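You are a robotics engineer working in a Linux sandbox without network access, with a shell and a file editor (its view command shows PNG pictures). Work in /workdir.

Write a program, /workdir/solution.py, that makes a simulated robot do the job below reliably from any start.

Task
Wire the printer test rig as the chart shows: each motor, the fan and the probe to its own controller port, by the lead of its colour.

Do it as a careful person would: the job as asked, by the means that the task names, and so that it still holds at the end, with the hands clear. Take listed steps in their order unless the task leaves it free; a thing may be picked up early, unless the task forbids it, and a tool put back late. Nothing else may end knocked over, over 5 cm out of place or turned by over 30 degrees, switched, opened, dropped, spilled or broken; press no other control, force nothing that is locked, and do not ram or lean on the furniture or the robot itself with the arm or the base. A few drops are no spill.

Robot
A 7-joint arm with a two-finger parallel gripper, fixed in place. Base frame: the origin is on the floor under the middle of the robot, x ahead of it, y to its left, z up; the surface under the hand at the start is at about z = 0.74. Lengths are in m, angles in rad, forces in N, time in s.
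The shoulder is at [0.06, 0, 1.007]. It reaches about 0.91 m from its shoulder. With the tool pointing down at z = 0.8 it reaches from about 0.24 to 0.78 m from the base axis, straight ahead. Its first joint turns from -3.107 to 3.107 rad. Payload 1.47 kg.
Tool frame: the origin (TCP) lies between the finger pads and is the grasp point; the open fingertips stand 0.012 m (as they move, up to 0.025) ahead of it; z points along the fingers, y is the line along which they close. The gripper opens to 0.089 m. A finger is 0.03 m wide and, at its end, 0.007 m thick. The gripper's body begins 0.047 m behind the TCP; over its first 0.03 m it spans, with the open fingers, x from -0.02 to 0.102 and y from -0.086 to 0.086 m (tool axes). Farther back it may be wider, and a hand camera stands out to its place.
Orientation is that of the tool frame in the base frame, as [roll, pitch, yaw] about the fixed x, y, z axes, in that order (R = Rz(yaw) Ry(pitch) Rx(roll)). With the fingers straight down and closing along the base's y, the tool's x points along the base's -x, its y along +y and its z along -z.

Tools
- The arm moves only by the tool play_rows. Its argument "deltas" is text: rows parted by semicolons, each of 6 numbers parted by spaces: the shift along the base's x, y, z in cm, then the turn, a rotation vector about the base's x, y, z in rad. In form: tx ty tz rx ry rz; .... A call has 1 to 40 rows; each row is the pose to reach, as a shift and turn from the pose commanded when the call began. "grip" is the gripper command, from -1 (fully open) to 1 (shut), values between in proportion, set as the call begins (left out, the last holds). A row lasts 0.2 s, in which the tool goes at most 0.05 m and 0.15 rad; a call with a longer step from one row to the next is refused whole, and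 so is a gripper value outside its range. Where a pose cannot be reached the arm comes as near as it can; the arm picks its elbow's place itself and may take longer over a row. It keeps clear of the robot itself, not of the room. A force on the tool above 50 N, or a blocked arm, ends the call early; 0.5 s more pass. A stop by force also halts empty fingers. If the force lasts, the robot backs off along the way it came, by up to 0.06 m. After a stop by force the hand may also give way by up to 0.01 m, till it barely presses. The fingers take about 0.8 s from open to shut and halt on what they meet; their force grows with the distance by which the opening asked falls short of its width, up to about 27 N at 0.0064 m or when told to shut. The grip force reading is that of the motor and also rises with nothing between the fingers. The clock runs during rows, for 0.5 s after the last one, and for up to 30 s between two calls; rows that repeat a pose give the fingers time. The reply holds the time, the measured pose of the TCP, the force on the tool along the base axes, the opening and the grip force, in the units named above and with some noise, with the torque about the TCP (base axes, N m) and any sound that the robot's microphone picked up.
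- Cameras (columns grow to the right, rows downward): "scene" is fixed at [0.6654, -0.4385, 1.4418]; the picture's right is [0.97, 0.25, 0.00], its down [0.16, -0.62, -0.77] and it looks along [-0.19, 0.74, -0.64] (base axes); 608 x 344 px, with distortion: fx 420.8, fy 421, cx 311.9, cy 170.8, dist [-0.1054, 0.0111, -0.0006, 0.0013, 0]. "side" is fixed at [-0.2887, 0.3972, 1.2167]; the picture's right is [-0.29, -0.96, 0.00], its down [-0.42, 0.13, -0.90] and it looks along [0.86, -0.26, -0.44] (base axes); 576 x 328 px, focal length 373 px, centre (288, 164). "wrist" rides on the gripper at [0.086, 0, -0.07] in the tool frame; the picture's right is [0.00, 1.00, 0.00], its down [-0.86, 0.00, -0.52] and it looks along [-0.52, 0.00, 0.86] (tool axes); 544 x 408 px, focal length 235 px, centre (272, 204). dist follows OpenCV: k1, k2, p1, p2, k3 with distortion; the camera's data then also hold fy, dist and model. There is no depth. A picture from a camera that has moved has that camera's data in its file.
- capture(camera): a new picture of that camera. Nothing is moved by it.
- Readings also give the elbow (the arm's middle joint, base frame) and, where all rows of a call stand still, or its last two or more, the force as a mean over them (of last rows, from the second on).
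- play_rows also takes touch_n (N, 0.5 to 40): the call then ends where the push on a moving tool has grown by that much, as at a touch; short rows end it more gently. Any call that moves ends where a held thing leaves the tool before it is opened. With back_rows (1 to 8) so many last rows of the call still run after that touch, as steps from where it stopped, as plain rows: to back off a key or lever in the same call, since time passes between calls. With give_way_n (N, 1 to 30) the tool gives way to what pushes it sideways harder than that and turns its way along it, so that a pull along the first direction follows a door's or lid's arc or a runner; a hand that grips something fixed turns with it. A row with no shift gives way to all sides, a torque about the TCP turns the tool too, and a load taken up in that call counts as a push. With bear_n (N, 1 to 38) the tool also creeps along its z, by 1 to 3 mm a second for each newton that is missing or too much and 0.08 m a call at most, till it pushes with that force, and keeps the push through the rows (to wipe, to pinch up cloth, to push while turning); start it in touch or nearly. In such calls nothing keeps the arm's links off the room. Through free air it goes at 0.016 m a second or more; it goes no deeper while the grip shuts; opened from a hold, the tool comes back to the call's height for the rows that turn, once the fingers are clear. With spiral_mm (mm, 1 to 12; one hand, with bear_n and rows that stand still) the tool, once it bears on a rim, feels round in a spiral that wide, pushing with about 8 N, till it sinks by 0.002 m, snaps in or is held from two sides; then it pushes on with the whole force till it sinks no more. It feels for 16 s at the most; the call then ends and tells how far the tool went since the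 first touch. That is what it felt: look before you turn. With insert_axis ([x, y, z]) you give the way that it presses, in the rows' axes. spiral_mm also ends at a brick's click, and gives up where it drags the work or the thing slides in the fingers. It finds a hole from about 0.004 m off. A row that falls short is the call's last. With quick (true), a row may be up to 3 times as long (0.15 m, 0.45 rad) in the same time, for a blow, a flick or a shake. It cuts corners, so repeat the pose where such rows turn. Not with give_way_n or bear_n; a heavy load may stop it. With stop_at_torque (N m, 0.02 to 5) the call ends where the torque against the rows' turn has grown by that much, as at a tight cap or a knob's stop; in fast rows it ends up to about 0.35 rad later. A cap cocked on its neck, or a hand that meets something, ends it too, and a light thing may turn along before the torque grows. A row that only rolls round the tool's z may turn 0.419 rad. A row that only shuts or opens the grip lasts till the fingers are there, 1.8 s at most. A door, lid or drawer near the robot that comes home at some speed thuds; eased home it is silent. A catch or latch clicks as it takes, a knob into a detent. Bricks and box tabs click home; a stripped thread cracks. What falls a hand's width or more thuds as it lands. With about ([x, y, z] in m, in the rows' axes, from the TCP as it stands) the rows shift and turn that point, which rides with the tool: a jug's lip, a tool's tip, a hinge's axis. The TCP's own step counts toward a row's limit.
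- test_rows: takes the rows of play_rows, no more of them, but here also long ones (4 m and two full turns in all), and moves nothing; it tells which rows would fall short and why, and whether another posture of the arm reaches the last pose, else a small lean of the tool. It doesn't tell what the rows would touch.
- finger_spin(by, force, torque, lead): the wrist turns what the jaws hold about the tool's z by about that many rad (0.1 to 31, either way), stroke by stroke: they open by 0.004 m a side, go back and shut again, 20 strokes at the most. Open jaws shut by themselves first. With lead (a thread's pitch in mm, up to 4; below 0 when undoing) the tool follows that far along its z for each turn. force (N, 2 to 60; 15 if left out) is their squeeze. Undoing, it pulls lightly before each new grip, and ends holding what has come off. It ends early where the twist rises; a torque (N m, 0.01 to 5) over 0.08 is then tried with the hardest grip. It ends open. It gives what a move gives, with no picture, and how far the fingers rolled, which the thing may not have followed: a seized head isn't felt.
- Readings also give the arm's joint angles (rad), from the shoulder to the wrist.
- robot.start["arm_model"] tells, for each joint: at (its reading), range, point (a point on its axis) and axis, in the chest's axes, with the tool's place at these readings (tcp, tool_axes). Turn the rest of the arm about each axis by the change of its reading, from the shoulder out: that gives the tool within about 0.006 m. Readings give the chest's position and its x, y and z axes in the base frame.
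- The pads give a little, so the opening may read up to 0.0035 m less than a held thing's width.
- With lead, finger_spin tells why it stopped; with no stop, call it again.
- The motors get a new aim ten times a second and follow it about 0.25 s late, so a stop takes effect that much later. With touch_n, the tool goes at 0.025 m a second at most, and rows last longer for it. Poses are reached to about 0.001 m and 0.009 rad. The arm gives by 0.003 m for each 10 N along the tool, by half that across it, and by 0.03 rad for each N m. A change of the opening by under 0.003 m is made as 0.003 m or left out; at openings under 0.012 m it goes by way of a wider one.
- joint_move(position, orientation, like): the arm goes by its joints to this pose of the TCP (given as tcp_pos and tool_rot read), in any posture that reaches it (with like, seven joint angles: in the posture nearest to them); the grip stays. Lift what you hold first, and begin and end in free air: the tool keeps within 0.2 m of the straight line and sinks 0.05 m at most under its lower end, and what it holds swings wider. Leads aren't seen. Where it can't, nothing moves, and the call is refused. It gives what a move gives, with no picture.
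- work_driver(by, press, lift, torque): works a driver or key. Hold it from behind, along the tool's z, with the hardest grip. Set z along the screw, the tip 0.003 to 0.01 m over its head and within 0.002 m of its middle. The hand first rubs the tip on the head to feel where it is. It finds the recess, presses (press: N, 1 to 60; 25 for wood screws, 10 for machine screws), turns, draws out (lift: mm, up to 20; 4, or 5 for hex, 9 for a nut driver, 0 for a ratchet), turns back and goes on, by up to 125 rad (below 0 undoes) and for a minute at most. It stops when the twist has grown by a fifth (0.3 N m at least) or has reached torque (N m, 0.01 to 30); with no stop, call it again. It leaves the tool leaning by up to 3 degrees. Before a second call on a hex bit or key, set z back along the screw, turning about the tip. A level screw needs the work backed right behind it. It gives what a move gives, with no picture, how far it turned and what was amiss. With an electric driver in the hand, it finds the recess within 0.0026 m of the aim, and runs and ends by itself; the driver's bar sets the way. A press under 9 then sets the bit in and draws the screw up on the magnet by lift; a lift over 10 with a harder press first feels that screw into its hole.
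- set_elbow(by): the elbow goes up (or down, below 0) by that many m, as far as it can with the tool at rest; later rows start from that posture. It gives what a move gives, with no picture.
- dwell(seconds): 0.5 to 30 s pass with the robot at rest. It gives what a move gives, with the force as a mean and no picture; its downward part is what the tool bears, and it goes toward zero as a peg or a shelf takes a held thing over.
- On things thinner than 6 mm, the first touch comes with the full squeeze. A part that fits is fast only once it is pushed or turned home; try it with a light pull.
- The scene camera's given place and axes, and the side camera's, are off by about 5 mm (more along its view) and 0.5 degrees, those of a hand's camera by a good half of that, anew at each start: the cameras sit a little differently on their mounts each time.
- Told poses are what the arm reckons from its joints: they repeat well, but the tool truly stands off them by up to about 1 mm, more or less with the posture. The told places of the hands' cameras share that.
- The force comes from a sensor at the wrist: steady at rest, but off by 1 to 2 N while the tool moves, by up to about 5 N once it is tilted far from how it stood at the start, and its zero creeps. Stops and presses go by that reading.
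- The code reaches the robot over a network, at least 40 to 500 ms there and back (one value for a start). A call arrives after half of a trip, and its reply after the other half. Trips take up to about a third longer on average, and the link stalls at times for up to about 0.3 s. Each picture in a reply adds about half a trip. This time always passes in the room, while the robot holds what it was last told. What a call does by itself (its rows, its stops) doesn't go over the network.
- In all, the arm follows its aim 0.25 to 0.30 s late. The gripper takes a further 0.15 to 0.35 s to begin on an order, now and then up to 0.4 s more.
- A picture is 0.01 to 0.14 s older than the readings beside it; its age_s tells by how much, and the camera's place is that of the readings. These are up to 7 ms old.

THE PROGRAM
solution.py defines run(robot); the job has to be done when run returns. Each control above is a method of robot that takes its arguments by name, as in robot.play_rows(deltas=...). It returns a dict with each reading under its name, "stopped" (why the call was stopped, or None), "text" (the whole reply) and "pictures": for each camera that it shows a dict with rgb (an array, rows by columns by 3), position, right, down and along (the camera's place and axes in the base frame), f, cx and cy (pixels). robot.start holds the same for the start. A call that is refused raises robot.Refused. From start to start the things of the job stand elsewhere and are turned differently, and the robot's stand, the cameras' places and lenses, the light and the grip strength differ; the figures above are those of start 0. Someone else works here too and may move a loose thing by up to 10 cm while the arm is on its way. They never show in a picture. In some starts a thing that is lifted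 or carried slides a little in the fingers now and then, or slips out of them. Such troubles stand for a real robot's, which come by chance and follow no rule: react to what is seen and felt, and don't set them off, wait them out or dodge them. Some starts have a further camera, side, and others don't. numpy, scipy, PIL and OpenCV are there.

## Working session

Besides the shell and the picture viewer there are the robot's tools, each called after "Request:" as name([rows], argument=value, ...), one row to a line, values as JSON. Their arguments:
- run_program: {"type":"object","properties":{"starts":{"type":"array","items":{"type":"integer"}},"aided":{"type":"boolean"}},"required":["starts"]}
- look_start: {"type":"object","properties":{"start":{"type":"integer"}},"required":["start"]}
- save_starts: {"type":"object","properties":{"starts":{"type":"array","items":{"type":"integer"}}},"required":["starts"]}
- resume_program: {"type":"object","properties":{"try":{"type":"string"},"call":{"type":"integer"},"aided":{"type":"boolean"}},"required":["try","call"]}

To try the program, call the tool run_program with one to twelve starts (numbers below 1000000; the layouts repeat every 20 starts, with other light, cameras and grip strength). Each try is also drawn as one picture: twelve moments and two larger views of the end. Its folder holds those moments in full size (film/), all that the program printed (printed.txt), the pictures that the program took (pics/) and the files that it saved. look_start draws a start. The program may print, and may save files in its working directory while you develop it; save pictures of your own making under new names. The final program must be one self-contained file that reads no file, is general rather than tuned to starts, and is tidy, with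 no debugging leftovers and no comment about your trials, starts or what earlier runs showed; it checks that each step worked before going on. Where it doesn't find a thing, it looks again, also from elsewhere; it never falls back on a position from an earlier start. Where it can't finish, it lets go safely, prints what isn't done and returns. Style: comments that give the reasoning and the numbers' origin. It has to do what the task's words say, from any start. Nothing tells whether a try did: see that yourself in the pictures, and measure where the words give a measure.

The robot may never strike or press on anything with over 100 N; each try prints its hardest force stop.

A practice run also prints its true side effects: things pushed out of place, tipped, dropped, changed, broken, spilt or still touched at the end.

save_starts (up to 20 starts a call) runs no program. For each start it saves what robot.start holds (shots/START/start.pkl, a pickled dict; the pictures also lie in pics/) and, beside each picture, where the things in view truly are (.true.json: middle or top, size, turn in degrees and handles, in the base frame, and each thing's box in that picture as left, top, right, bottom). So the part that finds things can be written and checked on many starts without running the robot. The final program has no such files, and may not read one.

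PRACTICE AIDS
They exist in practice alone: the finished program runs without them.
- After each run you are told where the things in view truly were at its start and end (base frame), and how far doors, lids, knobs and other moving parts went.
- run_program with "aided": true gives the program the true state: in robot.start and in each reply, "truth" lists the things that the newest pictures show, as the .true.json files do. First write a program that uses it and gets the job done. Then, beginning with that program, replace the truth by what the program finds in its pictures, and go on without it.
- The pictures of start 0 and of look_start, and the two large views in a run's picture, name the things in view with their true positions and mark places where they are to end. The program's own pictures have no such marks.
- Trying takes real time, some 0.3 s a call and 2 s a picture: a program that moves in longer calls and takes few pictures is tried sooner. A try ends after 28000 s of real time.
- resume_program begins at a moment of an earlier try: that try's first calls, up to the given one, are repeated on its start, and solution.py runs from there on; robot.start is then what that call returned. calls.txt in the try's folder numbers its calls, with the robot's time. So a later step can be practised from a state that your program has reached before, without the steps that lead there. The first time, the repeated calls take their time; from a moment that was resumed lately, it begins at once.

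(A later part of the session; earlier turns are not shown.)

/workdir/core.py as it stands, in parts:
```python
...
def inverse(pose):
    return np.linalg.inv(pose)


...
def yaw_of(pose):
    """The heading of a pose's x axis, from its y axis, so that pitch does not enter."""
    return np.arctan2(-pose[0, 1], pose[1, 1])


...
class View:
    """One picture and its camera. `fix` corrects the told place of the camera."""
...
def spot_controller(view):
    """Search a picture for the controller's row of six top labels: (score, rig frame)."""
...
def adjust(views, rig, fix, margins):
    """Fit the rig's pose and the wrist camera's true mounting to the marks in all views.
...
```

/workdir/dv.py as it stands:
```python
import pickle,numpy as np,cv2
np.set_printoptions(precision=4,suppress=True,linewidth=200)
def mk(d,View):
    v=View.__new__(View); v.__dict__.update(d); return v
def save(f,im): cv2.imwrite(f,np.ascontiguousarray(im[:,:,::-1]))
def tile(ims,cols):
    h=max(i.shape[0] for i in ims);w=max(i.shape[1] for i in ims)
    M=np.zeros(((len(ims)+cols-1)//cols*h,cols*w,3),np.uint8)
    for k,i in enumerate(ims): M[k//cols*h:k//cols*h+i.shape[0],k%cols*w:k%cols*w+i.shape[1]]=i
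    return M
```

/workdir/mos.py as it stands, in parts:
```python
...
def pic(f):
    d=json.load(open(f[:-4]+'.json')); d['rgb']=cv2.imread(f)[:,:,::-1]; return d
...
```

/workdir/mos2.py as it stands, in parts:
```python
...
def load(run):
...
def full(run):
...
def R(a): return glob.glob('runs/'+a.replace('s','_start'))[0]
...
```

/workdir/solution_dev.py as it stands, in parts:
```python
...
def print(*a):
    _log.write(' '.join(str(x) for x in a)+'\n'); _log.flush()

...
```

Request:
run_program(starts=[100,101,102,103,104,105,106,107,108,109,110,111])

```text
start 100: the program ran to its end; ended at 1427 s after 673 calls; force stops 0; side effects: none; picture: runs/019_start100/film.png
truly, at the start (base frame, m): red lead middle [0.369, 0.362, 0.743]; red plug middle [0.445, 0.466, 0.746], turned -61.0 degrees; red plug middle [0.468, 0.424, 0.746], turned -61.0 degrees; green lead middle [0.184, 0.345, 0.743]; green plug middle [0.298, 0.396, 0.746], turned -77.0 degrees; green plug middle [0.309, 0.349, 0.746], turned -77.0 degrees; blue lead middle [0.534, 0.111, 0.744]; blue plug middle [0.627, 0.201, 0.746], turned -56.0 degrees; blue plug middle [0.645, 0.156, 0.746], turned -50.0 degrees; yellow lead middle [0.434, 0.247, 0.743]; yellow plug middle [0.476, 0.365, 0.746], turned -31.0 degrees; yellow plug middle [0.518, 0.34, 0.746], turned -31.0 degrees; black lead middle [0.613, 0.075, 0.744]; black plug middle [0.722, 0.133, 0.746], turned -70.0 degrees; black plug middle [0.736, 0.087, 0.746], turned -74.0 degrees; white lead middle [0.523, 0.219, 0.743]
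truly, at the end (base frame, m): red lead middle [0.392, 0.394, 0.752]; red plug middle [0.384, 0.554, 0.766], turned -44.0 degrees; red plug middle [0.543, 0.395, 0.766], turned -46.0 degrees; green lead middle [0.468, 0.352, 0.766]; green plug middle [0.437, 0.5, 0.766], turned -43.0 degrees; green plug middle [0.567, 0.371, 0.766], turned -46.0 degrees; blue lead middle [0.456, 0.313, 0.753]; blue plug middle [0.49, 0.448, 0.766], turned -45.0 degrees; blue plug middle [0.591, 0.347, 0.766], turned -45.0 degrees; yellow lead middle [0.582, 0.188, 0.752]; yellow plug middle [0.616, 0.322, 0.766], turned -44.0 degrees; yellow plug middle [0.716, 0.221, 0.766], turned -46.0 degrees; black lead middle [0.62, 0.157, 0.758]; black plug middle [0.768, 0.167, 0.766], turned 142.0 degrees; black plug middle [0.638, 0.297, 0.766], turned 136.0 degrees; white lead middle [0.667, 0.117, 0.751]
Looking again: the fingers did not get the cable alone.
All six leads are wired: twelve plugs clicked home and are seen in their sockets.

start 101: the program ran to its end; ended at 1173 s after 610 calls; force stops 0; side effects: none; picture: runs/019_start101/film.png
truly, at the start (base frame, m): red lead middle [0.363, -0.014, 0.743]; red plug middle [0.474, 0.021, 0.746], turned -88.0 degrees; red plug middle [0.495, -0.023, 0.746], turned -90.0 degrees; green lead middle [0.365, 0.082, 0.743]; green plug middle [0.482, 0.141, 0.746], turned -70.0 degrees; green plug middle [0.484, 0.093, 0.746], turned -74.0 degrees; blue lead middle [0.431, -0.217, 0.743]; blue plug middle [0.556, -0.204, 0.746], turned -95.0 degrees; blue plug middle [0.552, -0.252, 0.746], turned -95.0 degrees; yellow lead middle [0.369, -0.089, 0.743]; yellow plug middle [0.494, -0.083, 0.746],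 turned -98.0 degrees; yellow plug middle [0.487, -0.13, 0.746], turned -98.0 degrees; black lead middle [0.395, -0.496, 0.743]; black plug middle [0.495, -0.423, 0.746], turned -65.0 degrees; black plug middle [0.515, -0.467, 0.746], turned -65.0 degrees; white lead middle [0.355, -0.363, 0.743]
truly, at the end (base frame, m): red lead middle [0.504, 0.008, 0.754]; red plug middle [0.613, 0.12, 0.766], turned -89.0 degrees; red plug middle [0.613, -0.105, 0.766], turned -91.0 degrees; green lead middle [0.498, -0.046, 0.752]; green plug middle [0.613, 0.045, 0.766], turned -89.0 degrees; green plug middle [0.613, -0.139, 0.766], turned -91.0 degrees; blue lead middle [0.494, -0.101, 0.752]; blue plug middle [0.613, -0.03, 0.766], turned -89.0 degrees; blue plug middle [0.612, -0.173, 0.766], turned -90.0 degrees; yellow lead middle [0.495, -0.278, 0.753]; yellow plug middle [0.613, -0.207, 0.766], turned -90.0 degrees; yellow plug middle [0.613, -0.35, 0.766], turned -90.0 degrees; black lead middle [0.498, -0.333, 0.751]; black plug middle [0.611, -0.241, 0.765], turned -90.0 degrees; black plug middle [0.611, -0.425, 0.766], turned -91.0 degrees; white lead middle [0.504, -0.387, 0.751]
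All six leads are wired: twelve plugs clicked home and are seen in their sockets.

start 102: the program ran to its end; ended at 1141 s after 632 calls; force stops 0; side effects: none; picture: runs/019_start102/film.png
truly, at the start (base frame, m): red lead middle [0.339, -0.13, 0.743]; red plug middle [0.463, -0.116, 0.746], turned -95.0 degrees; red plug middle [0.459, -0.164, 0.746], turned -95.0 degrees; green lead middle [0.284, -0.098, 0.744]; green plug middle [0.388, -0.029, 0.746], turned -68.0 degrees; green plug middle [0.407, -0.073, 0.746], turned -67.0 degrees; blue lead middle [0.379, -0.404, 0.743]; blue plug middle [0.48, -0.338, 0.746], turned -61.0 degrees; blue plug middle [0.504, -0.38, 0.746], turned -61.0 degrees; yellow lead middle [0.5, -0.161, 0.743]; yellow plug middle [0.594, -0.084, 0.746], turned -97.0 degrees; yellow plug middle [0.587, -0.131, 0.746], turned -97.0 degrees; black lead middle [0.484, -0.654, 0.743]; black plug middle [0.572, -0.567, 0.746], turned -56.0 degrees; black plug middle [0.598, -0.607, 0.746], turned -56.0 degrees; white lead middle [0.338, -0.483, 0.743]
truly, at the end (base frame, m): red lead middle [0.504, -0.092, 0.754]; red plug middle [0.613, 0.02, 0.766], turned -89.0 degrees; red plug middle [0.613, -0.205, 0.766], turned -91.0 degrees; green lead middle [0.498, -0.147, 0.753]; green plug middle [0.613, -0.055, 0.766], turned -90.0 degrees; green plug middle [0.613, -0.239, 0.766], turned -92.0 degrees; blue lead middle [0.496, -0.191, 0.752]; blue plug middle [0.613, -0.13, 0.766], turned -89.0 degrees; blue plug middle [0.613, -0.273, 0.766], turned -92.0 degrees; yellow lead middle [0.501, -0.403, 0.754]; yellow plug middle [0.612, -0.307, 0.766], turned -90.0 degrees; yellow plug middle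 [0.613, -0.45, 0.766], turned -92.0 degrees; black lead middle [0.5, -0.447, 0.755]; black plug middle [0.611, -0.341, 0.766], turned -88.0 degrees; black plug middle [0.611, -0.525, 0.766], turned -90.0 degrees; white lead middle [0.505, -0.477, 0.754]
Looking again: the fingers landed on something.
All six leads are wired: twelve plugs clicked home and are seen in their sockets.

start 103: the program ran to its end; ended at 1084 s after 593 calls; force stops 0; side effects: none; picture: runs/019_start103/film.png
truly, at the start (base frame, m): red lead middle [0.34, 0.125, 0.744]; red plug middle [0.453, 0.071, 0.746], turned -124.0 degrees; red plug middle [0.425, 0.032, 0.746], turned -129.0 degrees; green lead middle [0.391, 0.117, 0.744]; green plug middle [0.506, 0.165, 0.746], turned -79.0 degrees; green plug middle [0.516, 0.118, 0.746], turned -78.0 degrees; blue lead middle [0.395, -0.235, 0.743]; blue plug middle [0.499, -0.166, 0.746], turned -67.0 degrees; blue plug middle [0.517, -0.21, 0.746], turned -67.0 degrees; yellow lead middle [0.431, -0.003, 0.743]; yellow plug middle [0.542, 0.06, 0.746], turned -88.0 degrees; yellow plug middle [0.544, 0.012, 0.746], turned -88.0 degrees; black lead middle [0.297, -0.369, 0.743]; black plug middle [0.414, -0.327, 0.746], turned -82.0 degrees; black plug middle [0.421, -0.375, 0.746], turned -82.0 degrees; white lead middle [0.235, -0.146, 0.741]
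truly, at the end (base frame, m): red lead middle [0.454, 0.112, 0.754]; red plug middle [0.563, 0.22, 0.766], turned -89.0 degrees; red plug middle [0.563, -0.005, 0.766], turned -91.0 degrees; green lead middle [0.448, 0.052, 0.754]; green plug middle [0.563, 0.145, 0.766], turned -89.0 degrees; green plug middle [0.563, -0.039, 0.766], turned -91.0 degrees; blue lead middle [0.444, 0.001, 0.751]; blue plug middle [0.563, 0.07, 0.766], turned -89.0 degrees; blue plug middle [0.562, -0.073, 0.766], turned -92.0 degrees; yellow lead middle [0.448, -0.195, 0.753]; yellow plug middle [0.563, -0.107, 0.766], turned -90.0 degrees; yellow plug middle [0.562, -0.25, 0.766], turned -92.0 degrees; black lead middle [0.448, -0.232, 0.755]; black plug middle [0.561, -0.141, 0.766], turned -89.0 degrees; black plug middle [0.561, -0.325, 0.767], turned -90.0 degrees; white lead middle [0.453, -0.287, 0.752]
All six leads are wired: twelve plugs clicked home and are seen in their sockets.

start 104: the program ran to its end; ended at 1217 s after 646 calls; force stops 0; side effects: none; picture: runs/019_start104/film.png
truly, at the start (base frame, m): red lead middle [0.35, -0.307, 0.743]; red plug middle [0.439, -0.395, 0.746], turned -145.0 degrees; red plug middle [0.399, -0.421, 0.746], turned -145.0 degrees; green lead middle [0.421, -0.216, 0.743]; green plug middle [0.543, -0.245, 0.746], turned -114.0 degrees; green plug middle [0.523, -0.289, 0.746], turned -114.0 degrees; blue lead middle [0.149, -0.364, 0.744]; blue plug middle [0.245, -0.449, 0.746], turned -143.0 degrees; blue plug middle [0.193, -0.483, 0.746], turned -151.0 degrees; yellow lead middle [0.242, -0.29, 0.743]; yellow plug middle [0.318, -0.382, 0.746], turned -152.0 degrees; yellow plug middle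 [0.284, -0.412, 0.746], turned -157.0 degrees; black lead middle [-0.081, -0.597, 0.743]; black plug middle [0.041, -0.62, 0.746], turned -112.0 degrees; black plug middle [0.023, -0.664, 0.746], turned -112.0 degrees; white lead middle [0.24, -0.435, 0.743]
truly, at the end (base frame, m): red lead middle [0.395, -0.316, 0.752]; red plug middle [0.553, -0.313, 0.766], turned -132.0 degrees; red plug middle [0.395, -0.472, 0.766], turned -136.0 degrees; green lead middle [0.353, -0.351, 0.753]; green plug middle [0.501, -0.366, 0.766], turned -134.0 degrees; green plug middle [0.371, -0.496, 0.766], turned -136.0 degrees; blue lead middle [0.32, -0.39, 0.759]; blue plug middle [0.448, -0.42, 0.766], turned 46.0 degrees; blue plug middle [0.346, -0.52, 0.766], turned 44.0 degrees; yellow lead middle [0.189, -0.511, 0.752]; yellow plug middle [0.323, -0.545, 0.766], turned -135.0 degrees; yellow plug middle [0.222, -0.646, 0.766], turned -136.0 degrees; black lead middle [0.152, -0.552, 0.755]; black plug middle [0.297, -0.567, 0.766], turned -135.0 degrees; black plug middle [0.167, -0.697, 0.766], turned -135.0 degrees; white lead middle [0.118, -0.596, 0.75]
Looking again: the fingers did not get the cable alone.
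All six leads are wired: twelve plugs clicked home and are seen in their sockets.

start 105: the program ran to its end; ended at 1246 s after 663 calls; force stops 0; side effects: none; picture: runs/019_start105/film.png
truly, at the start (base frame, m): red lead middle [0.328, -0.071, 0.743]; red plug middle [0.453, -0.084, 0.746], turned -107.0 degrees; red plug middle [0.439, -0.13, 0.746], turned -107.0 degrees; green lead middle [0.406, 0.058, 0.743]; green plug middle [0.52, 0.11, 0.746], turned -76.0 degrees; green plug middle [0.531, 0.063, 0.746], turned -76.0 degrees; blue lead middle [0.372, -0.232, 0.743]; blue plug middle [0.493, -0.201, 0.746], turned -87.0 degrees; blue plug middle [0.496, -0.249, 0.746], turned -87.0 degrees; yellow lead middle [0.454, -0.066, 0.744]; yellow plug middle [0.566, -0.012, 0.746], turned -76.0 degrees; yellow plug middle [0.578, -0.058, 0.746], turned -76.0 degrees; black lead middle [0.414, -0.413, 0.743]; black plug middle [0.534, -0.443, 0.746], turned -115.0 degrees; black plug middle [0.514, -0.486, 0.746], turned -115.0 degrees; white lead middle [0.474, -0.326, 0.743]
truly, at the end (base frame, m): red lead middle [0.504, 0.011, 0.756]; red plug middle [0.613, 0.12, 0.766], turned -89.0 degrees; red plug middle [0.612, -0.105, 0.766], turned -91.0 degrees; green lead middle [0.498, -0.047, 0.754]; green plug middle [0.613, 0.045, 0.766], turned -90.0 degrees; green plug middle [0.613, -0.139, 0.766], turned -92.0 degrees; blue lead middle [0.495, -0.102, 0.752]; blue plug middle [0.613, -0.03, 0.766], turned -90.0 degrees; blue plug middle [0.613, -0.173, 0.766], turned -90.0 degrees; yellow lead middle [0.495, -0.278, 0.753]; yellow plug middle [0.613, -0.207, 0.766], turned -89.0 degrees; yellow plug middle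 [0.613, -0.35, 0.766], turned -90.0 degrees; black lead middle [0.498, -0.333, 0.751]; black plug middle [0.611, -0.241, 0.766], turned -88.0 degrees; black plug middle [0.611, -0.425, 0.766], turned -91.0 degrees; white lead middle [0.504, -0.388, 0.752]
Looking again: the lead is caught.
All six leads are wired: twelve plugs clicked home and are seen in their sockets.

start 106: the program ran to its end; ended at 1327 s after 697 calls; force stops 0; side effects: none; picture: runs/019_start106/film.png
truly, at the start (base frame, m): red lead middle [0.233, 0.35, 0.743]; red plug middle [0.338, 0.415, 0.746], turned -69.0 degrees; red plug middle [0.355, 0.37, 0.746], turned -69.0 degrees; green lead middle [0.136, 0.378, 0.743]; green plug middle [0.251, 0.427, 0.746], turned -78.0 degrees; green plug middle [0.261, 0.38, 0.746], turned -78.0 degrees; blue lead middle [0.492, 0.243, 0.743]; blue plug middle [0.533, 0.364, 0.746], turned -40.0 degrees; blue plug middle [0.57, 0.333, 0.746], turned -40.0 degrees; yellow lead middle [0.356, 0.292, 0.743]; yellow plug middle [0.469, 0.344, 0.746], turned -77.0 degrees; yellow plug middle [0.48, 0.297, 0.746], turned -77.0 degrees; black lead middle [0.574, 0.065, 0.743]; black plug middle [0.659, 0.141, 0.746], turned -66.0 degrees; black plug middle [0.696, 0.111, 0.746], turned -59.0 degrees; white lead middle [0.56, 0.135, 0.744]
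truly, at the end (base frame, m): red lead middle [0.35, 0.432, 0.751]; red plug middle [0.349, 0.589, 0.766], turned -43.0 degrees; red plug middle [0.508, 0.43, 0.766], turned -47.0 degrees; green lead middle [0.387, 0.389, 0.751]; green plug middle [0.402, 0.536, 0.766], turned -44.0 degrees; green plug middle [0.532, 0.406, 0.766], turned -46.0 degrees; blue lead middle [0.434, 0.34, 0.753]; blue plug middle [0.455, 0.483, 0.766], turned -44.0 degrees; blue plug middle [0.556, 0.382, 0.766], turned -46.0 degrees; yellow lead middle [0.55, 0.224, 0.758]; yellow plug middle [0.58, 0.358, 0.766], turned -45.0 degrees; yellow plug middle [0.681, 0.257, 0.766], turned -45.0 degrees; black lead middle [0.587, 0.188, 0.752]; black plug middle [0.603, 0.332, 0.766], turned -44.0 degrees; black plug middle [0.733, 0.202, 0.766], turned -46.0 degrees; white lead middle [0.629, 0.155, 0.753]
Looking again: a plug does not lie free.
Looking again: a plug does not lie free.
All six leads are wired: twelve plugs clicked home and are seen in their sockets.

start 107: the program ran to its end; ended at 1422 s after 716 calls; force stops 1, the hardest at 50 N; side effects: none; picture: runs/019_start107/film.png
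truly, at the start (base frame, m): red lead middle [0.472, -0.114, 0.747]; red plug middle [0.588, -0.072, 0.746], turned -80.0 degrees; red plug middle [0.596, -0.12, 0.746], turned -80.0 degrees; green lead middle [0.283, -0.011, 0.741]; green plug middle [0.404, 0.023, 0.746], turned -85.0 degrees; green plug middle [0.407, -0.025, 0.746], turned -85.0 degrees; blue lead middle [0.415, -0.316, 0.744]; blue plug middle [0.526, -0.256, 0.746], turned -72.0 degrees; blue plug middle [0.539, -0.303, 0.746], turned -74.0 degrees; yellow lead middle [0.374, -0.123, 0.743]; yellow plug middle [0.496, -0.149, 0.746], turned -113.0 degrees; yellow plug middle [0.477, -0.194, 0.746], turned -113.0 degrees; black lead middle [0.478, -0.432, 0.743]; black plug middle [0.601, -0.408, 0.746], turned -95.0 degrees; black plug middle [0.597, -0.456, 0.746], turned -95.0 degrees; white lead middle [0.403, -0.349, 0.744]
truly, at the end (base frame, m): red lead middle [0.503, -0.041, 0.753]; red plug middle [0.613, 0.07, 0.766], turned -89.0 degrees; red plug middle [0.613, -0.155, 0.766], turned -92.0 degrees; green lead middle [0.499, -0.095, 0.751]; green plug middle [0.613, -0.005, 0.766], turned -90.0 degrees; green plug middle [0.613, -0.189, 0.766], turned -91.0 degrees; blue lead middle [0.495, -0.144, 0.753]; blue plug middle [0.613, -0.08, 0.766], turned -91.0 degrees; blue plug middle [0.613, -0.223, 0.766], turned -90.0 degrees; yellow lead middle [0.495, -0.328, 0.752]; yellow plug middle [0.613, -0.257, 0.766], turned -89.0 degrees; yellow plug middle [0.613, -0.4, 0.766], turned -91.0 degrees; black lead middle [0.498, -0.388, 0.752]; black plug middle [0.611, -0.291, 0.766], turned -90.0 degrees; black plug middle [0.611, -0.475, 0.766], turned -91.0 degrees; white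 lead middle [0.503, -0.436, 0.755]
Looking again: a plug does not lie free.
All six leads are wired: twelve plugs clicked home and are seen in their sockets.

start 108: the program ran to its end; ended at 1182 s after 667 calls; force stops 0; side effects: none; picture: runs/019_start108/film.png
truly, at the start (base frame, m): red lead middle [0.417, -0.085, 0.748]; red plug middle [0.517, -0.014, 0.746], turned -65.0 degrees; red plug middle [0.537, -0.057, 0.746], turned -65.0 degrees; green lead middle [0.408, 0.137, 0.743]; green plug middle [0.531, 0.16, 0.746], turned -90.0 degrees; green plug middle [0.53, 0.112, 0.746], turned -90.0 degrees; blue lead middle [0.413, -0.142, 0.743]; blue plug middle [0.534, -0.108, 0.746], turned -85.0 degrees; blue plug middle [0.538, -0.156, 0.746], turned -85.0 degrees; yellow lead middle [0.321, -0.031, 0.743]; yellow plug middle [0.447, -0.03, 0.746], turned -101.0 degrees; yellow plug middle [0.438, -0.077, 0.746], turned -101.0 degrees; black lead middle [0.393, -0.5, 0.743]; black plug middle [0.509, -0.458, 0.746], turned -81.0 degrees; black plug middle [0.516, -0.505, 0.746], turned -81.0 degrees; white lead middle [0.357, -0.359, 0.743]
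truly, at the end (base frame, m): red lead middle [0.455, 0.063, 0.757]; red plug middle [0.563, 0.17, 0.766], turned -89.0 degrees; red plug middle [0.563, -0.055, 0.766], turned -90.0 degrees; green lead middle [0.448, 0.004, 0.751]; green plug middle [0.563, 0.095, 0.766], turned -88.0 degrees; green plug middle [0.563, -0.089, 0.766], turned -91.0 degrees; blue lead middle [0.444, -0.05, 0.753]; blue plug middle [0.563, 0.02, 0.766], turned -90.0 degrees; blue plug middle [0.563, -0.123, 0.766], turned -92.0 degrees; yellow lead middle [0.445, -0.226, 0.753]; yellow plug middle [0.563, -0.157, 0.766], turned -89.0 degrees; yellow plug middle [0.562, -0.299, 0.766], turned -92.0 degrees; black lead middle [0.448, -0.281, 0.751]; black plug middle [0.562, -0.191, 0.766], turned -90.0 degrees; black plug middle [0.56, -0.375, 0.766], turned -91.0 degrees; white lead middle [0.453, -0.336, 0.753]
Looking again: the fingers did not get the plug alone.
All six leads are wired: twelve plugs clicked home and are seen in their sockets.

start 109: the program ran to its end; ended at 1425 s after 681 calls; force stops 0; side effects: none; picture: runs/019_start109/film.png
truly, at the start (base frame, m): red lead middle [0.498, 0.326, 0.744]; red plug middle [0.603, 0.398, 0.746], turned -64.0 degrees; red plug middle [0.617, 0.353, 0.746], turned -67.0 degrees; green lead middle [0.395, 0.432, 0.743]; green plug middle [0.49, 0.514, 0.746], turned -60.0 degrees; green plug middle [0.514, 0.473, 0.746], turned -60.0 degrees; blue lead middle [0.537, 0.058, 0.742]; blue plug middle [0.636, 0.049, 0.746], turned -75.0 degrees; blue plug middle [0.649, 0.003, 0.746], turned -75.0 degrees; yellow lead middle [0.523, 0.26, 0.744]; yellow plug middle [0.647, 0.266, 0.746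], turned -94.0 degrees; yellow plug middle [0.641, 0.219, 0.746], turned -99.0 degrees; black lead middle [0.389, -0.028, 0.743]; black plug middle [0.513, -0.026, 0.746], turned -100.0 degrees; black plug middle [0.504, -0.074, 0.746], turned -100.0 degrees; white lead middle [0.471, 0.003, 0.743]
truly, at the end (base frame, m): red lead middle [0.554, 0.407, 0.752]; red plug middle [0.663, 0.52, 0.766], turned -88.0 degrees; red plug middle [0.663, 0.295, 0.766], turned -91.0 degrees; green lead middle [0.547, 0.351, 0.759]; green plug middle [0.663, 0.445, 0.766], turned -89.0 degrees; green plug middle [0.663, 0.261, 0.766], turned -90.0 degrees; blue lead middle [0.558, 0.324, 0.755]; blue plug middle [0.662, 0.37, 0.766], turned -89.0 degrees; blue plug middle [0.663, 0.227, 0.766], turned -89.0 degrees; yellow lead middle [0.559, 0.126, 0.758]; yellow plug middle [0.663, 0.05, 0.766], turned -90.0 degrees; yellow plug middle [0.663, 0.193, 0.766], turned -89.0 degrees; black lead middle [0.548, 0.068, 0.753]; black plug middle [0.661, 0.159, 0.766], turned -89.0 degrees; black plug middle [0.661, -0.025, 0.766], turned -91.0 degrees; white lead middle [0.561, 0.029, 0.751]
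Looking again: no posture carries the plug to its socket.
All six leads are wired: twelve plugs clicked home and are seen in their sockets.

start 110: the program ran to its end; ended at 2436 s after 1649 calls; force stops 1, the hardest at 50 N; side effects: none; picture: runs/019_start110/film.png
truly, at the start (base frame, m): red lead middle [0.292, 0.466, 0.743]; red plug middle [0.403, 0.523, 0.746], turned -74.0 degrees; red plug middle [0.416, 0.477, 0.746], turned -74.0 degrees; green lead middle [0.35, 0.369, 0.743]; green plug middle [0.454, 0.44, 0.746], turned -67.0 degrees; green plug middle [0.473, 0.395, 0.746], turned -67.0 degrees; blue lead middle [0.637, 0.077, 0.744]; blue plug middle [0.68, 0.188, 0.746], turned -26.0 degrees; blue plug middle [0.723, 0.167, 0.746], turned -26.0 degrees; yellow lead middle [0.537, 0.158, 0.743]; yellow plug middle [0.568, 0.28, 0.746], turned -24.0 degrees; yellow plug middle [0.611, 0.257, 0.746], turned -26.0 degrees; black lead middle [0.573, 0.015, 0.743]; black plug middle [0.677, 0.082, 0.746], turned -68.0 degrees; black plug middle [0.695, 0.037, 0.746], turned -69.0 degrees; white lead middle [0.521, 0.081, 0.744]
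truly, at the end (base frame, m): red lead middle [0.387, 0.396, 0.774]; red plug middle [0.385, 0.553, 0.766], turned -43.0 degrees; red plug middle [0.543, 0.395, 0.766], turned -47.0 degrees; green lead middle [0.423, 0.352, 0.76]; green plug middle [0.438, 0.5, 0.766], turned -44.0 degrees; green plug middle [0.566, 0.37, 0.766], turned -48.0 degrees; blue lead middle [0.559, 0.401, 0.779]; blue plug middle [0.564, 0.343, 0.773], turned -12.0 degrees; blue plug middle [0.532, 0.323, 0.752], turned -30.0 degrees; yellow lead middle [0.582, 0.188, 0.752]; yellow plug middle [0.616, 0.322, 0.766], turned -44.0 degrees; yellow plug middle [0.717, 0.221, 0.766], turned -45.0 degrees; black lead middle [0.625, 0.151, 0.753]; black plug middle [0.638, 0.297, 0.767], turned -45.0 degrees; black plug middle [0.768, 0.167, 0.766], turned -45.0 degrees; white lead middle [0.666, 0.118, 0.752]
Looking again: the lead is caught.
Looking again: the lead has slipped out of the fingers.
Looking again: the lead is caught.
Looking again: the lead is caught.
Looking again: the lead is caught.
Looking again: the lead is caught.
Looking again: the fingers did not get the cable alone.
Looking again: the fingers did not get the cable alone.
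Looking again: the lead is caught.
Looking again: the fingers did not get the cable alone.
Looking again: the fingers did not get the cable alone.
Looking again: the lead is caught.
Looking again: the lead is caught.
Looking again: the lead is caught.
Looking again: the fingers did not get the cable alone.
Looking again: the fingers did not get the cable alone.
Looking again: the fingers did not get the cable alone.
Looking again: the lead is caught.
Looking again: the lead is caught.
Looking again: the lead is caught.
Looking again: the fingers did not get the cable alone.
Looking again: the fingers did not get the cable alone.
Looking again: the fingers did not get the cable alone.
Looking again: the lead is caught.
Not done: the green lead is not in the Y port.
Not done: the green lead is not in the Y device.
Not done: the blue lead is not in the Z port.
Not done: the blue lead is not in the Z device.

start 111: the program ran to its end; ended at 1125 s after 641 calls; force stops 0; side effects: none; picture: runs/019_start111/film.png
truly, at the start (base frame, m): red lead middle [0.477, 0.054, 0.743]; red plug middle [0.601, 0.076, 0.746], turned -91.0 degrees; red plug middle [0.6, 0.028, 0.746], turned -91.0 degrees; green lead middle [0.385, 0.175, 0.743]; green plug middle [0.508, 0.152, 0.746], turned -112.0 degrees; green plug middle [0.49, 0.107, 0.746], turned -112.0 degrees; blue lead middle [0.389, -0.231, 0.743]; blue plug middle [0.512, -0.206, 0.746], turned -89.0 degrees; blue plug middle [0.512, -0.254, 0.746], turned -89.0 degrees; yellow lead middle [0.359, -0.111, 0.743]; yellow plug middle [0.484, -0.114, 0.746], turned -102.0 degrees; yellow plug middle [0.474, -0.161, 0.746], turned -102.0 degrees; black lead middle [0.429, -0.441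, 0.743]; black plug middle [0.545, -0.483, 0.746], turned -121.0 degrees; black plug middle [0.52, -0.524, 0.746], turned -121.0 degrees; white lead middle [0.419, -0.345, 0.743]
truly, at the end (base frame, m): red lead middle [0.504, 0.007, 0.752]; red plug middle [0.613, 0.12, 0.766], turned -88.0 degrees; red plug middle [0.613, -0.105, 0.766], turned -91.0 degrees; green lead middle [0.498, -0.044, 0.752]; green plug middle [0.613, 0.045, 0.766], turned -89.0 degrees; green plug middle [0.613, -0.139, 0.766], turned -91.0 degrees; blue lead middle [0.494, -0.103, 0.753]; blue plug middle [0.613, -0.03, 0.766], turned -89.0 degrees; blue plug middle [0.613, -0.173, 0.766], turned -90.0 degrees; yellow lead middle [0.495, -0.274, 0.753]; yellow plug middle [0.613, -0.207, 0.766], turned -91.0 degrees; yellow plug middle [0.613, -0.35, 0.766], turned -92.0 degrees; black lead middle [0.498, -0.333, 0.751]; black plug middle [0.612, -0.241, 0.766], turned -89.0 degrees; black plug middle [0.611, -0.425, 0.766], turned -90.0 degrees; white lead middle [0.503, -0.387, 0.752]
All six leads are wired: twelve plugs clicked home and are seen in their sockets.
```

```bash
cd /workdir && cp final.py final_v4.py && rm -rf src_v4 && cp -r src src_v4 && cat mos2.py && ls runs/019_start110 runs/019_start110/film && ls runs/019_start110/pics | wc -l && grep -v "s play_rows$\|s capture$\|s test_rows$" runs/019_start110/calls.txt | head -20; grep -v "s play_rows$\|s capture$\|s test_rows$" runs/019_start107/calls.txt | head
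```

```text
# mos2.py run:idx,idx ... full surveys
from mos import *
def load(run):
    rig,fix,mount=pickle.load(open(run+'/cal.pkl','rb'))
    fs=sorted(glob.glob(run+'/pics/*_wrist.png'),key=lambda f:int(f.split('/')[-1].split('_')[0]))
    S=[];cur=[]
    for f in fs+[None]:
        ok=False
        if f:
            v=View(pic(f),fix,mount,0.089); v.call=int(f.split('/')[-1].split('_')[0]); ok=abs((inverse(rig)@v.tool)[2,3]-0.2)<0.006
        if cur and (not ok or v.call-cur[-1].call>9 or len(cur)==6): S.append(cur); cur=[]
        if ok: cur.append(v)
    return rig,S
def mosaic2(vs,rig,step=0.0016):
    pts=grid(rig@frame(-0.185,0,0.006,yaw=-np.pi/2,roll=np.pi),spaced(0.41,step),spaced(0.215,step))
    best=np.full(pts.shape[:2],1e9); im=np.zeros(pts.shape,np.uint8)
    for v in vs:
        d=np.linalg.norm(pts-v.pose[:3,3],axis=-1)+v.sample(v.gripper_mask().astype(np.float32),pts,5.0)
        m=d<best; im[m]=v.sample(v.rgb,pts)[m]; best=np.minimum(best,d)
    return im
def full(run):
    rig,fix,mount=pickle.load(open(run+'/cal.pkl','rb'))
    fs=sorted(glob.glob(run+'/pics/*_wrist.png'),key=lambda f:int(f.split('/')[-1].split('_')[0]))
    V=[]
    for f in fs:
        d=json.load(open(f[:-4]+'.json')); d['rgb']=np.zeros((1,1,3),np.uint8); t=inverse(rig)@View(d,fix,mount).tool
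        V.append((f,t[:3,3]))
    S=[];i=0
    while i+6<=len(V):
        P=np.array([p for _,p in V[i:i+6]])
        if (abs(P[:,2]-0.2)<0.006).all() and P[0,0]>-0.14 and P[1,0]<-0.2 and P[2,0]<-0.2 and P[5,0]<-0.2:
            vs=[]
            for f,_ in V[i:i+6]:
                v=View(pic(f),fix,mount,0.089); v.call=int(f.split('/')[-1].split('_')[0]); vs.append(v)
            S.append(vs); i+=6
        else: i+=1
    return rig,S
def R(a): return glob.glob('runs/'+a.replace('s','_start'))[0]
if __name__=='__main__':
    ims=[]
    for a in sys.argv[1:]:
        run,sel=a.split(':'); run=R(run); rig,S=full(run)
        for i in sel.split(','):
            i=min(int(i),len(S)-1)
            im=mosaic2(S[i],rig); cv2.putText(im,'%s #%d call %s'%(run.split('start')[1],i,S[i][0].call),(3,262),0,.5,(0,0,0)); ims.append(im)
    save('v/a.png',tile(ims,3))
runs/019_start110:
calls.txt
film
film.png
pics
printed.txt
solution.py

runs/019_start110/film:
00_0s.png
01_46s.png
02_119s.png
03_206s.png
04_328s.png
05_518s.png
06_864s.png
07_1070s.png
08_1318s.png
09_1626s.png
10_1999s.png
11_2436s.png
554
11 23.7 s joint_move
54 68.9 s joint_move
143 232.7 s joint_move
153 253.8 s joint_move
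244 421.4 s joint_move
466 866.8 s joint_move
816 1378.3 s joint_move
1008 1617.8 s joint_move
1012 1625.7 s joint_move
1194 1852.5 s joint_move
1221 1892.8 s joint_move
1402 2112.9 s joint_move
1429 2152.7 s joint_move
1478 2208.6 s joint_move
1505 2248.2 s joint_move
1606 2370.1 s joint_move
1610 2378.1 s joint_move
113 205.7 s joint_move
135 267.4 s joint_move
271 534.2 s joint_move
296 607.4 s joint_move
367 754.3 s joint_move
491 985.4 s joint_move
506 1014.5 s joint_move
546 1110.9 s joint_move
620 1230.9 s joint_move
```

View /workdir/runs/019_start110/film.png

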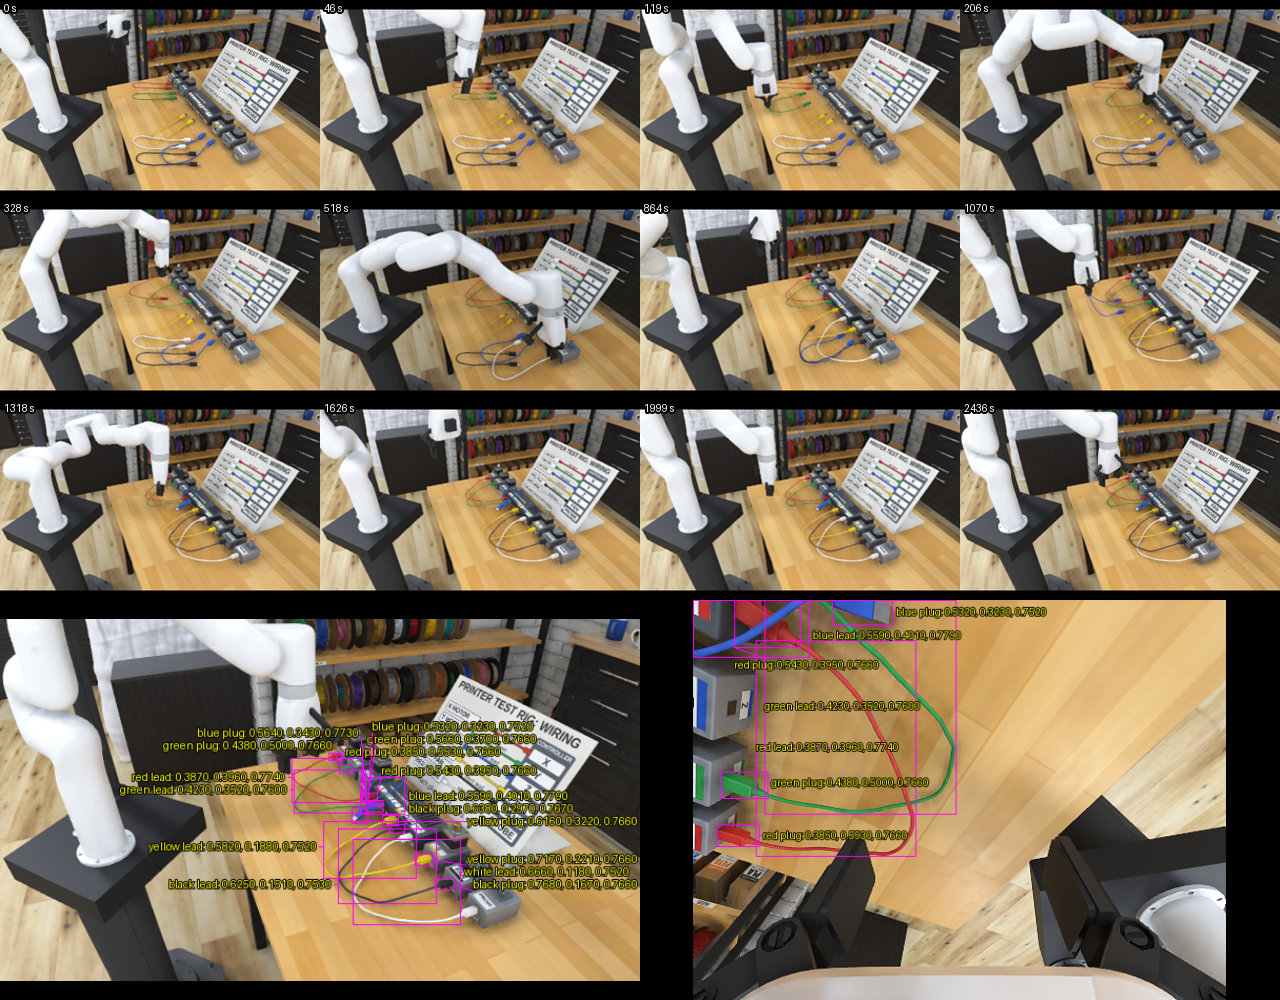

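```bash
cd /workdir && cat tb.py mos.py | head -50; cat > cal.py <<'EOF'
# cal.py 019s110 ... : make cal.pkl for a run of the final program
from mos2 import *
for a in sys.argv[1:]:
    run=R(a)
    fs=sorted(glob.glob(run+'/pics/*_wrist.png'),key=lambda f:int(f.split('/')[-1].split('_')[0]))
    mount=pickle.load(open('runs/014_start82/cal.pkl','rb'))[2]
    V=[View(pic(f),None,mount,0.089) for f in fs[:14]]
    hi=[v for v in V[:5] if v.tool[2,3]>1.0]; g=spot_controller(hi[-1])[1]
    lo=[v for v in V if v.tool[2,3]<0.91][:8]
    rig,fix=adjust(lo[:1],g,np.eye(4),(0.012,0.005)); rig,fix=adjust(lo,rig,fix,(0.006,0.003))
    pickle.dump((rig,fix,mount),open(run+'/cal.pkl','wb')); print(a,rig[:3,3],yaw_of(rig),[s[0].call for s in full(run)[1]])
EOF
python3 cal.py 019s110 019s107 && python3 mos2.py 019s110:3,4,5,6,7,8,9,10,39
```

```text
from mos import *
import time
COL={'red':(255,40,40),'green':(0,220,0),'blue':(60,90,255),'yellow':(255,230,0),'black':(160,0,200),'white':(255,255,255)}
def paint_bench(b):
    im=np.zeros(b.seen['red'].shape+(3,),np.float32)
    for c,m in b.seen.items(): im+=m[...,None]*COL[c]
    im=np.clip(im,0,255).astype(np.uint8).transpose(1,0,2)[::-1,::-1]
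    return np.ascontiguousarray(cv2.resize(im,None,fx=1.5,fy=1.5))
def px(b,p): 
    p=np.asarray(p); return np.round(np.stack([(b.ys[-1]-p[...,1])/CELL*1.5+.25,(b.xs[-1]-p[...,0])/CELL*1.5+.25],-1)).astype(np.int32)
def views(run):
    rig=rig_of(run)
    mount=frame(0.086,0,-0.07); mount[:3,:3]=np.array([[0,1,0],[-0.857,0,-0.515],[-0.515,0,0.857]]).T
    V=[View(pic(f),None,mount,0.089) for f in sorted(glob.glob(run+'/pics/*_wrist.png'),key=lambda f:int(f.split('/')[-1].split('_')[0]))]
    return rig,[v for v in V if abs((inverse(rig)@v.tool)[2,3]-0.2)<0.006]
if __name__=='__main__':
    ims=[]
    for run in ('runs/011_start0','runs/011_start5'):
        rig,V=views(run)
        for k in (0,3):
            S=[Sight(v,rig) for v in V[6*k:6*k+6]]; t=time.time(); b=Bench(S,rig); im=paint_bench(b)
            for c in CHART:
                P=find_plugs(S,c)[:2]
                if P:
                    p=b.trace(P[0]); q=px(b,p)
                    for i,u in enumerate(q): cv2.circle(im,tuple(map(int,u)),4 if i==len(q)//2 else 1,(0,255,255),1)
                    d=np.linalg.norm(p-apply(inverse(rig),P[-1].pose[:3,3])[:2],axis=1); print(c[:3],len(P),round(d[-1],3),end='; ')
            print(time.time()-t); ims.append(im)
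    save('v/a.png',tile(ims,2))
# mos.py rundir [first] [count] : one top view per survey
from dv import *
from core import *
import sys,glob,json,re
def pic(f):
    d=json.load(open(f[:-4]+'.json')); d['rgb']=cv2.imread(f)[:,:,::-1]; return d
def rig_of(run):
    l=[x for x in open(run+'/log.txt') if x.startswith('rig')][0]
    return frame(*map(float,re.findall(r'-?\d+\.?\d*(?:e-?\d+)?',l)))
def mosaic(vs,rig,step=0.0015):
    pts=grid(rig@frame(-0.135,0,0.008,yaw=-np.pi/2,roll=np.pi),spaced(0.39,step),spaced(0.165,step))
    best=np.full(pts.shape[:2],1e9); im=np.zeros(pts.shape,np.uint8)
    for v in vs:
        d=np.linalg.norm(pts-v.pose[:3,3],axis=-1)+v.sample(v.gripper_mask().astype(np.float32),pts,5.0)
        m=d<best; im[m]=v.sample(v.rgb,pts)[m]; best=np.minimum(best,d)
    return im
def surveys(run):
    rig=rig_of(run); S=[];cur=[]
    mount=frame(0.086,0,-0.07); mount[:3,:3]=np.array([[0,1,0],[-0.857,0,-0.515],[-0.515,0,0.857]]).T
    for f in sorted(glob.glob(run+'/pics/*_wrist.png'),key=lambda f:int(f.split('/')[-1].split('_')[0])):
        v=View(pic(f),None,mount,0.089); t=inverse(rig)@v.tool
019s110 [0.607  0.3381 0.7395] 0.7841066820935334 [42, 154, 266, 360, 450, 542, 593, 659, 688, 727, 756, 790, 820, 854, 890, 928, 955, 981, 1011, 1049, 1084, 1112, 1142, 1175, 1204, 1238, 1271, 1302, 1328, 1354, 1381, 1410, 1448, 1482, 1525, 1559, 1602, 1628, 1655, 1689]
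019s107 [ 0.6202 -0.2401  0.7393] -0.0004528581381334351 [37, 115, 195, 291, 394, 428, 523, 561, 662, 757]
```

View /workdir/v/a.png

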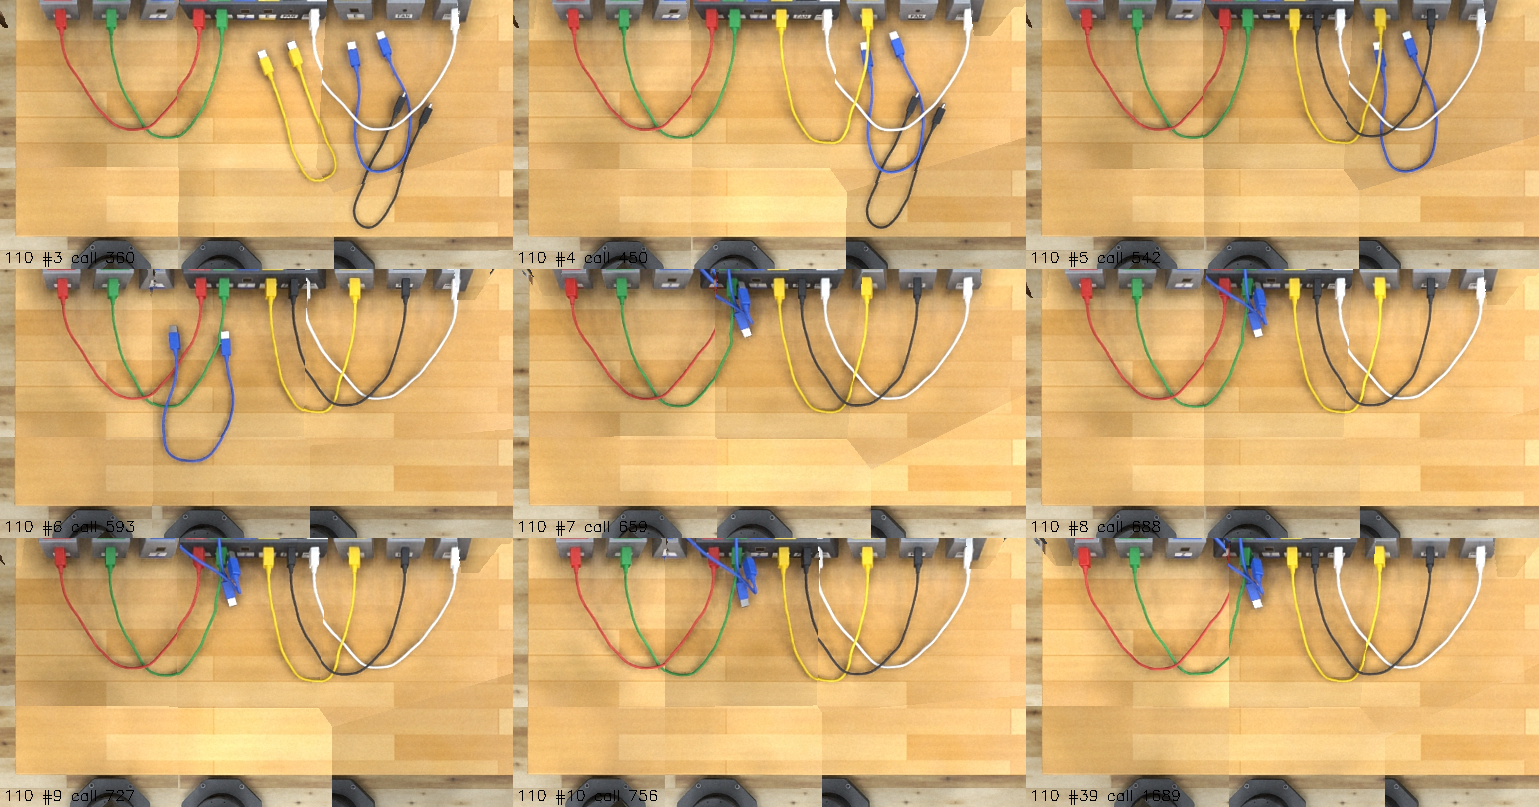

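```bash
cd /workdir && python3 - <<'EOF'
from mos2 import *
run=R('019s110'); rig,fix,mount=pickle.load(open(run+'/cal.pkl','rb'))
fs=sorted(glob.glob(run+'/pics/*_wrist.png'),key=lambda f:int(f.split('/')[-1].split('_')[0]))
ims=[]
for f in fs:
    n=int(f.split('/')[-1].split('_')[0])
    if 556<=n<=592 or 609<=n<=658:
        v=View(pic(f),fix,mount,0.089); print(n,(inverse(rig)@v.tool)[:3,3].round(3)); im=v.rgb.copy(); cv2.putText(im,str(n),(5,20),0,.7,(0,0,0),2); ims.append(im)
save('v/a.png',tile(ims,3))
EOF
sed -n 525,632p runs/019_start110/calls.txt | awk '{printf "%s:%s%s ", $1,$2,($4=="play_rows"?"":substr($4,1,1))}'
```

```text
557 [-0.25   0.25   0.201]
576 [-0.089  0.079  0.2  ]
579 [-0.08   0.053  0.081]
609 [-0.251 -0.209  0.201]
628 [-0.09   0.089  0.2  ]
631 [-0.114  0.141  0.081]
634 [-0.104  0.131  0.081]
525:990.0c 526:990.4t 527:992.1 528:992.2c 529:992.5t 530:993.5 531:994.7 532:996.6 533:997.6 534:999.8 535:1001.0 536:1002.0 537:1003.0 538:1005.1 539:1006.3 540:1006.3t 541:1008.5 542:1008.6c 543:1008.8t 544:1011.5 545:1011.5c 546:1011.8t 547:1014.1 548:1014.2c 549:1014.3t 550:1016.1 551:1016.2c 552:1016.3t 553:1018.5 554:1018.6c 555:1018.7t 556:1020.4 557:1020.4c 558:1022.3t 559:1027.3 560:1028.7 561:1030.8 562:1031.8 563:1034.5 564:1036.3 565:1048.6 566:1056.1 567:1060.7 568:1065.9 569:1070.3 570:1074.4 571:1076.4 572:1077.6 573:1077.7t 574:1081.1 575:1081.2c 576:1081.6t 577:1087.6 578:1087.7c 579:1088.0t 580:1089.0 581:1089.1c 582:1089.3t 583:1090.3 584:1091.5 585:1093.3 586:1095.6 587:1097.6 588:1098.6 589:1099.8 590:1101.6 591:1103.8 592:1105.8 593:1106.8 594:1108.9 595:1110.8 596:1111.8 597:1113.8 598:1115.7 599:1118.1 600:1124.1 601:1126.4 602:1127.6 603:1127.6t 604:1129.8 605:1129.9c 606:1130.0t 607:1131.6 608:1131.7c 609:1131.8t 610:1134.3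 611:1134.3c 612:1134.5t 613:1136.3 614:1136.3c 615:1136.5t 616:1138.4 617:1138.5c 618:1138.6t 619:1140.4 620:1140.5c 621:1143.4t 622:1148.8 623:1150.2 624:1152.3 625:1153.3 626:1155.6 627:1156.6 628:1159.0 629:1160.4 630:1162.7 631:1163.9 632:1163.9t 
```

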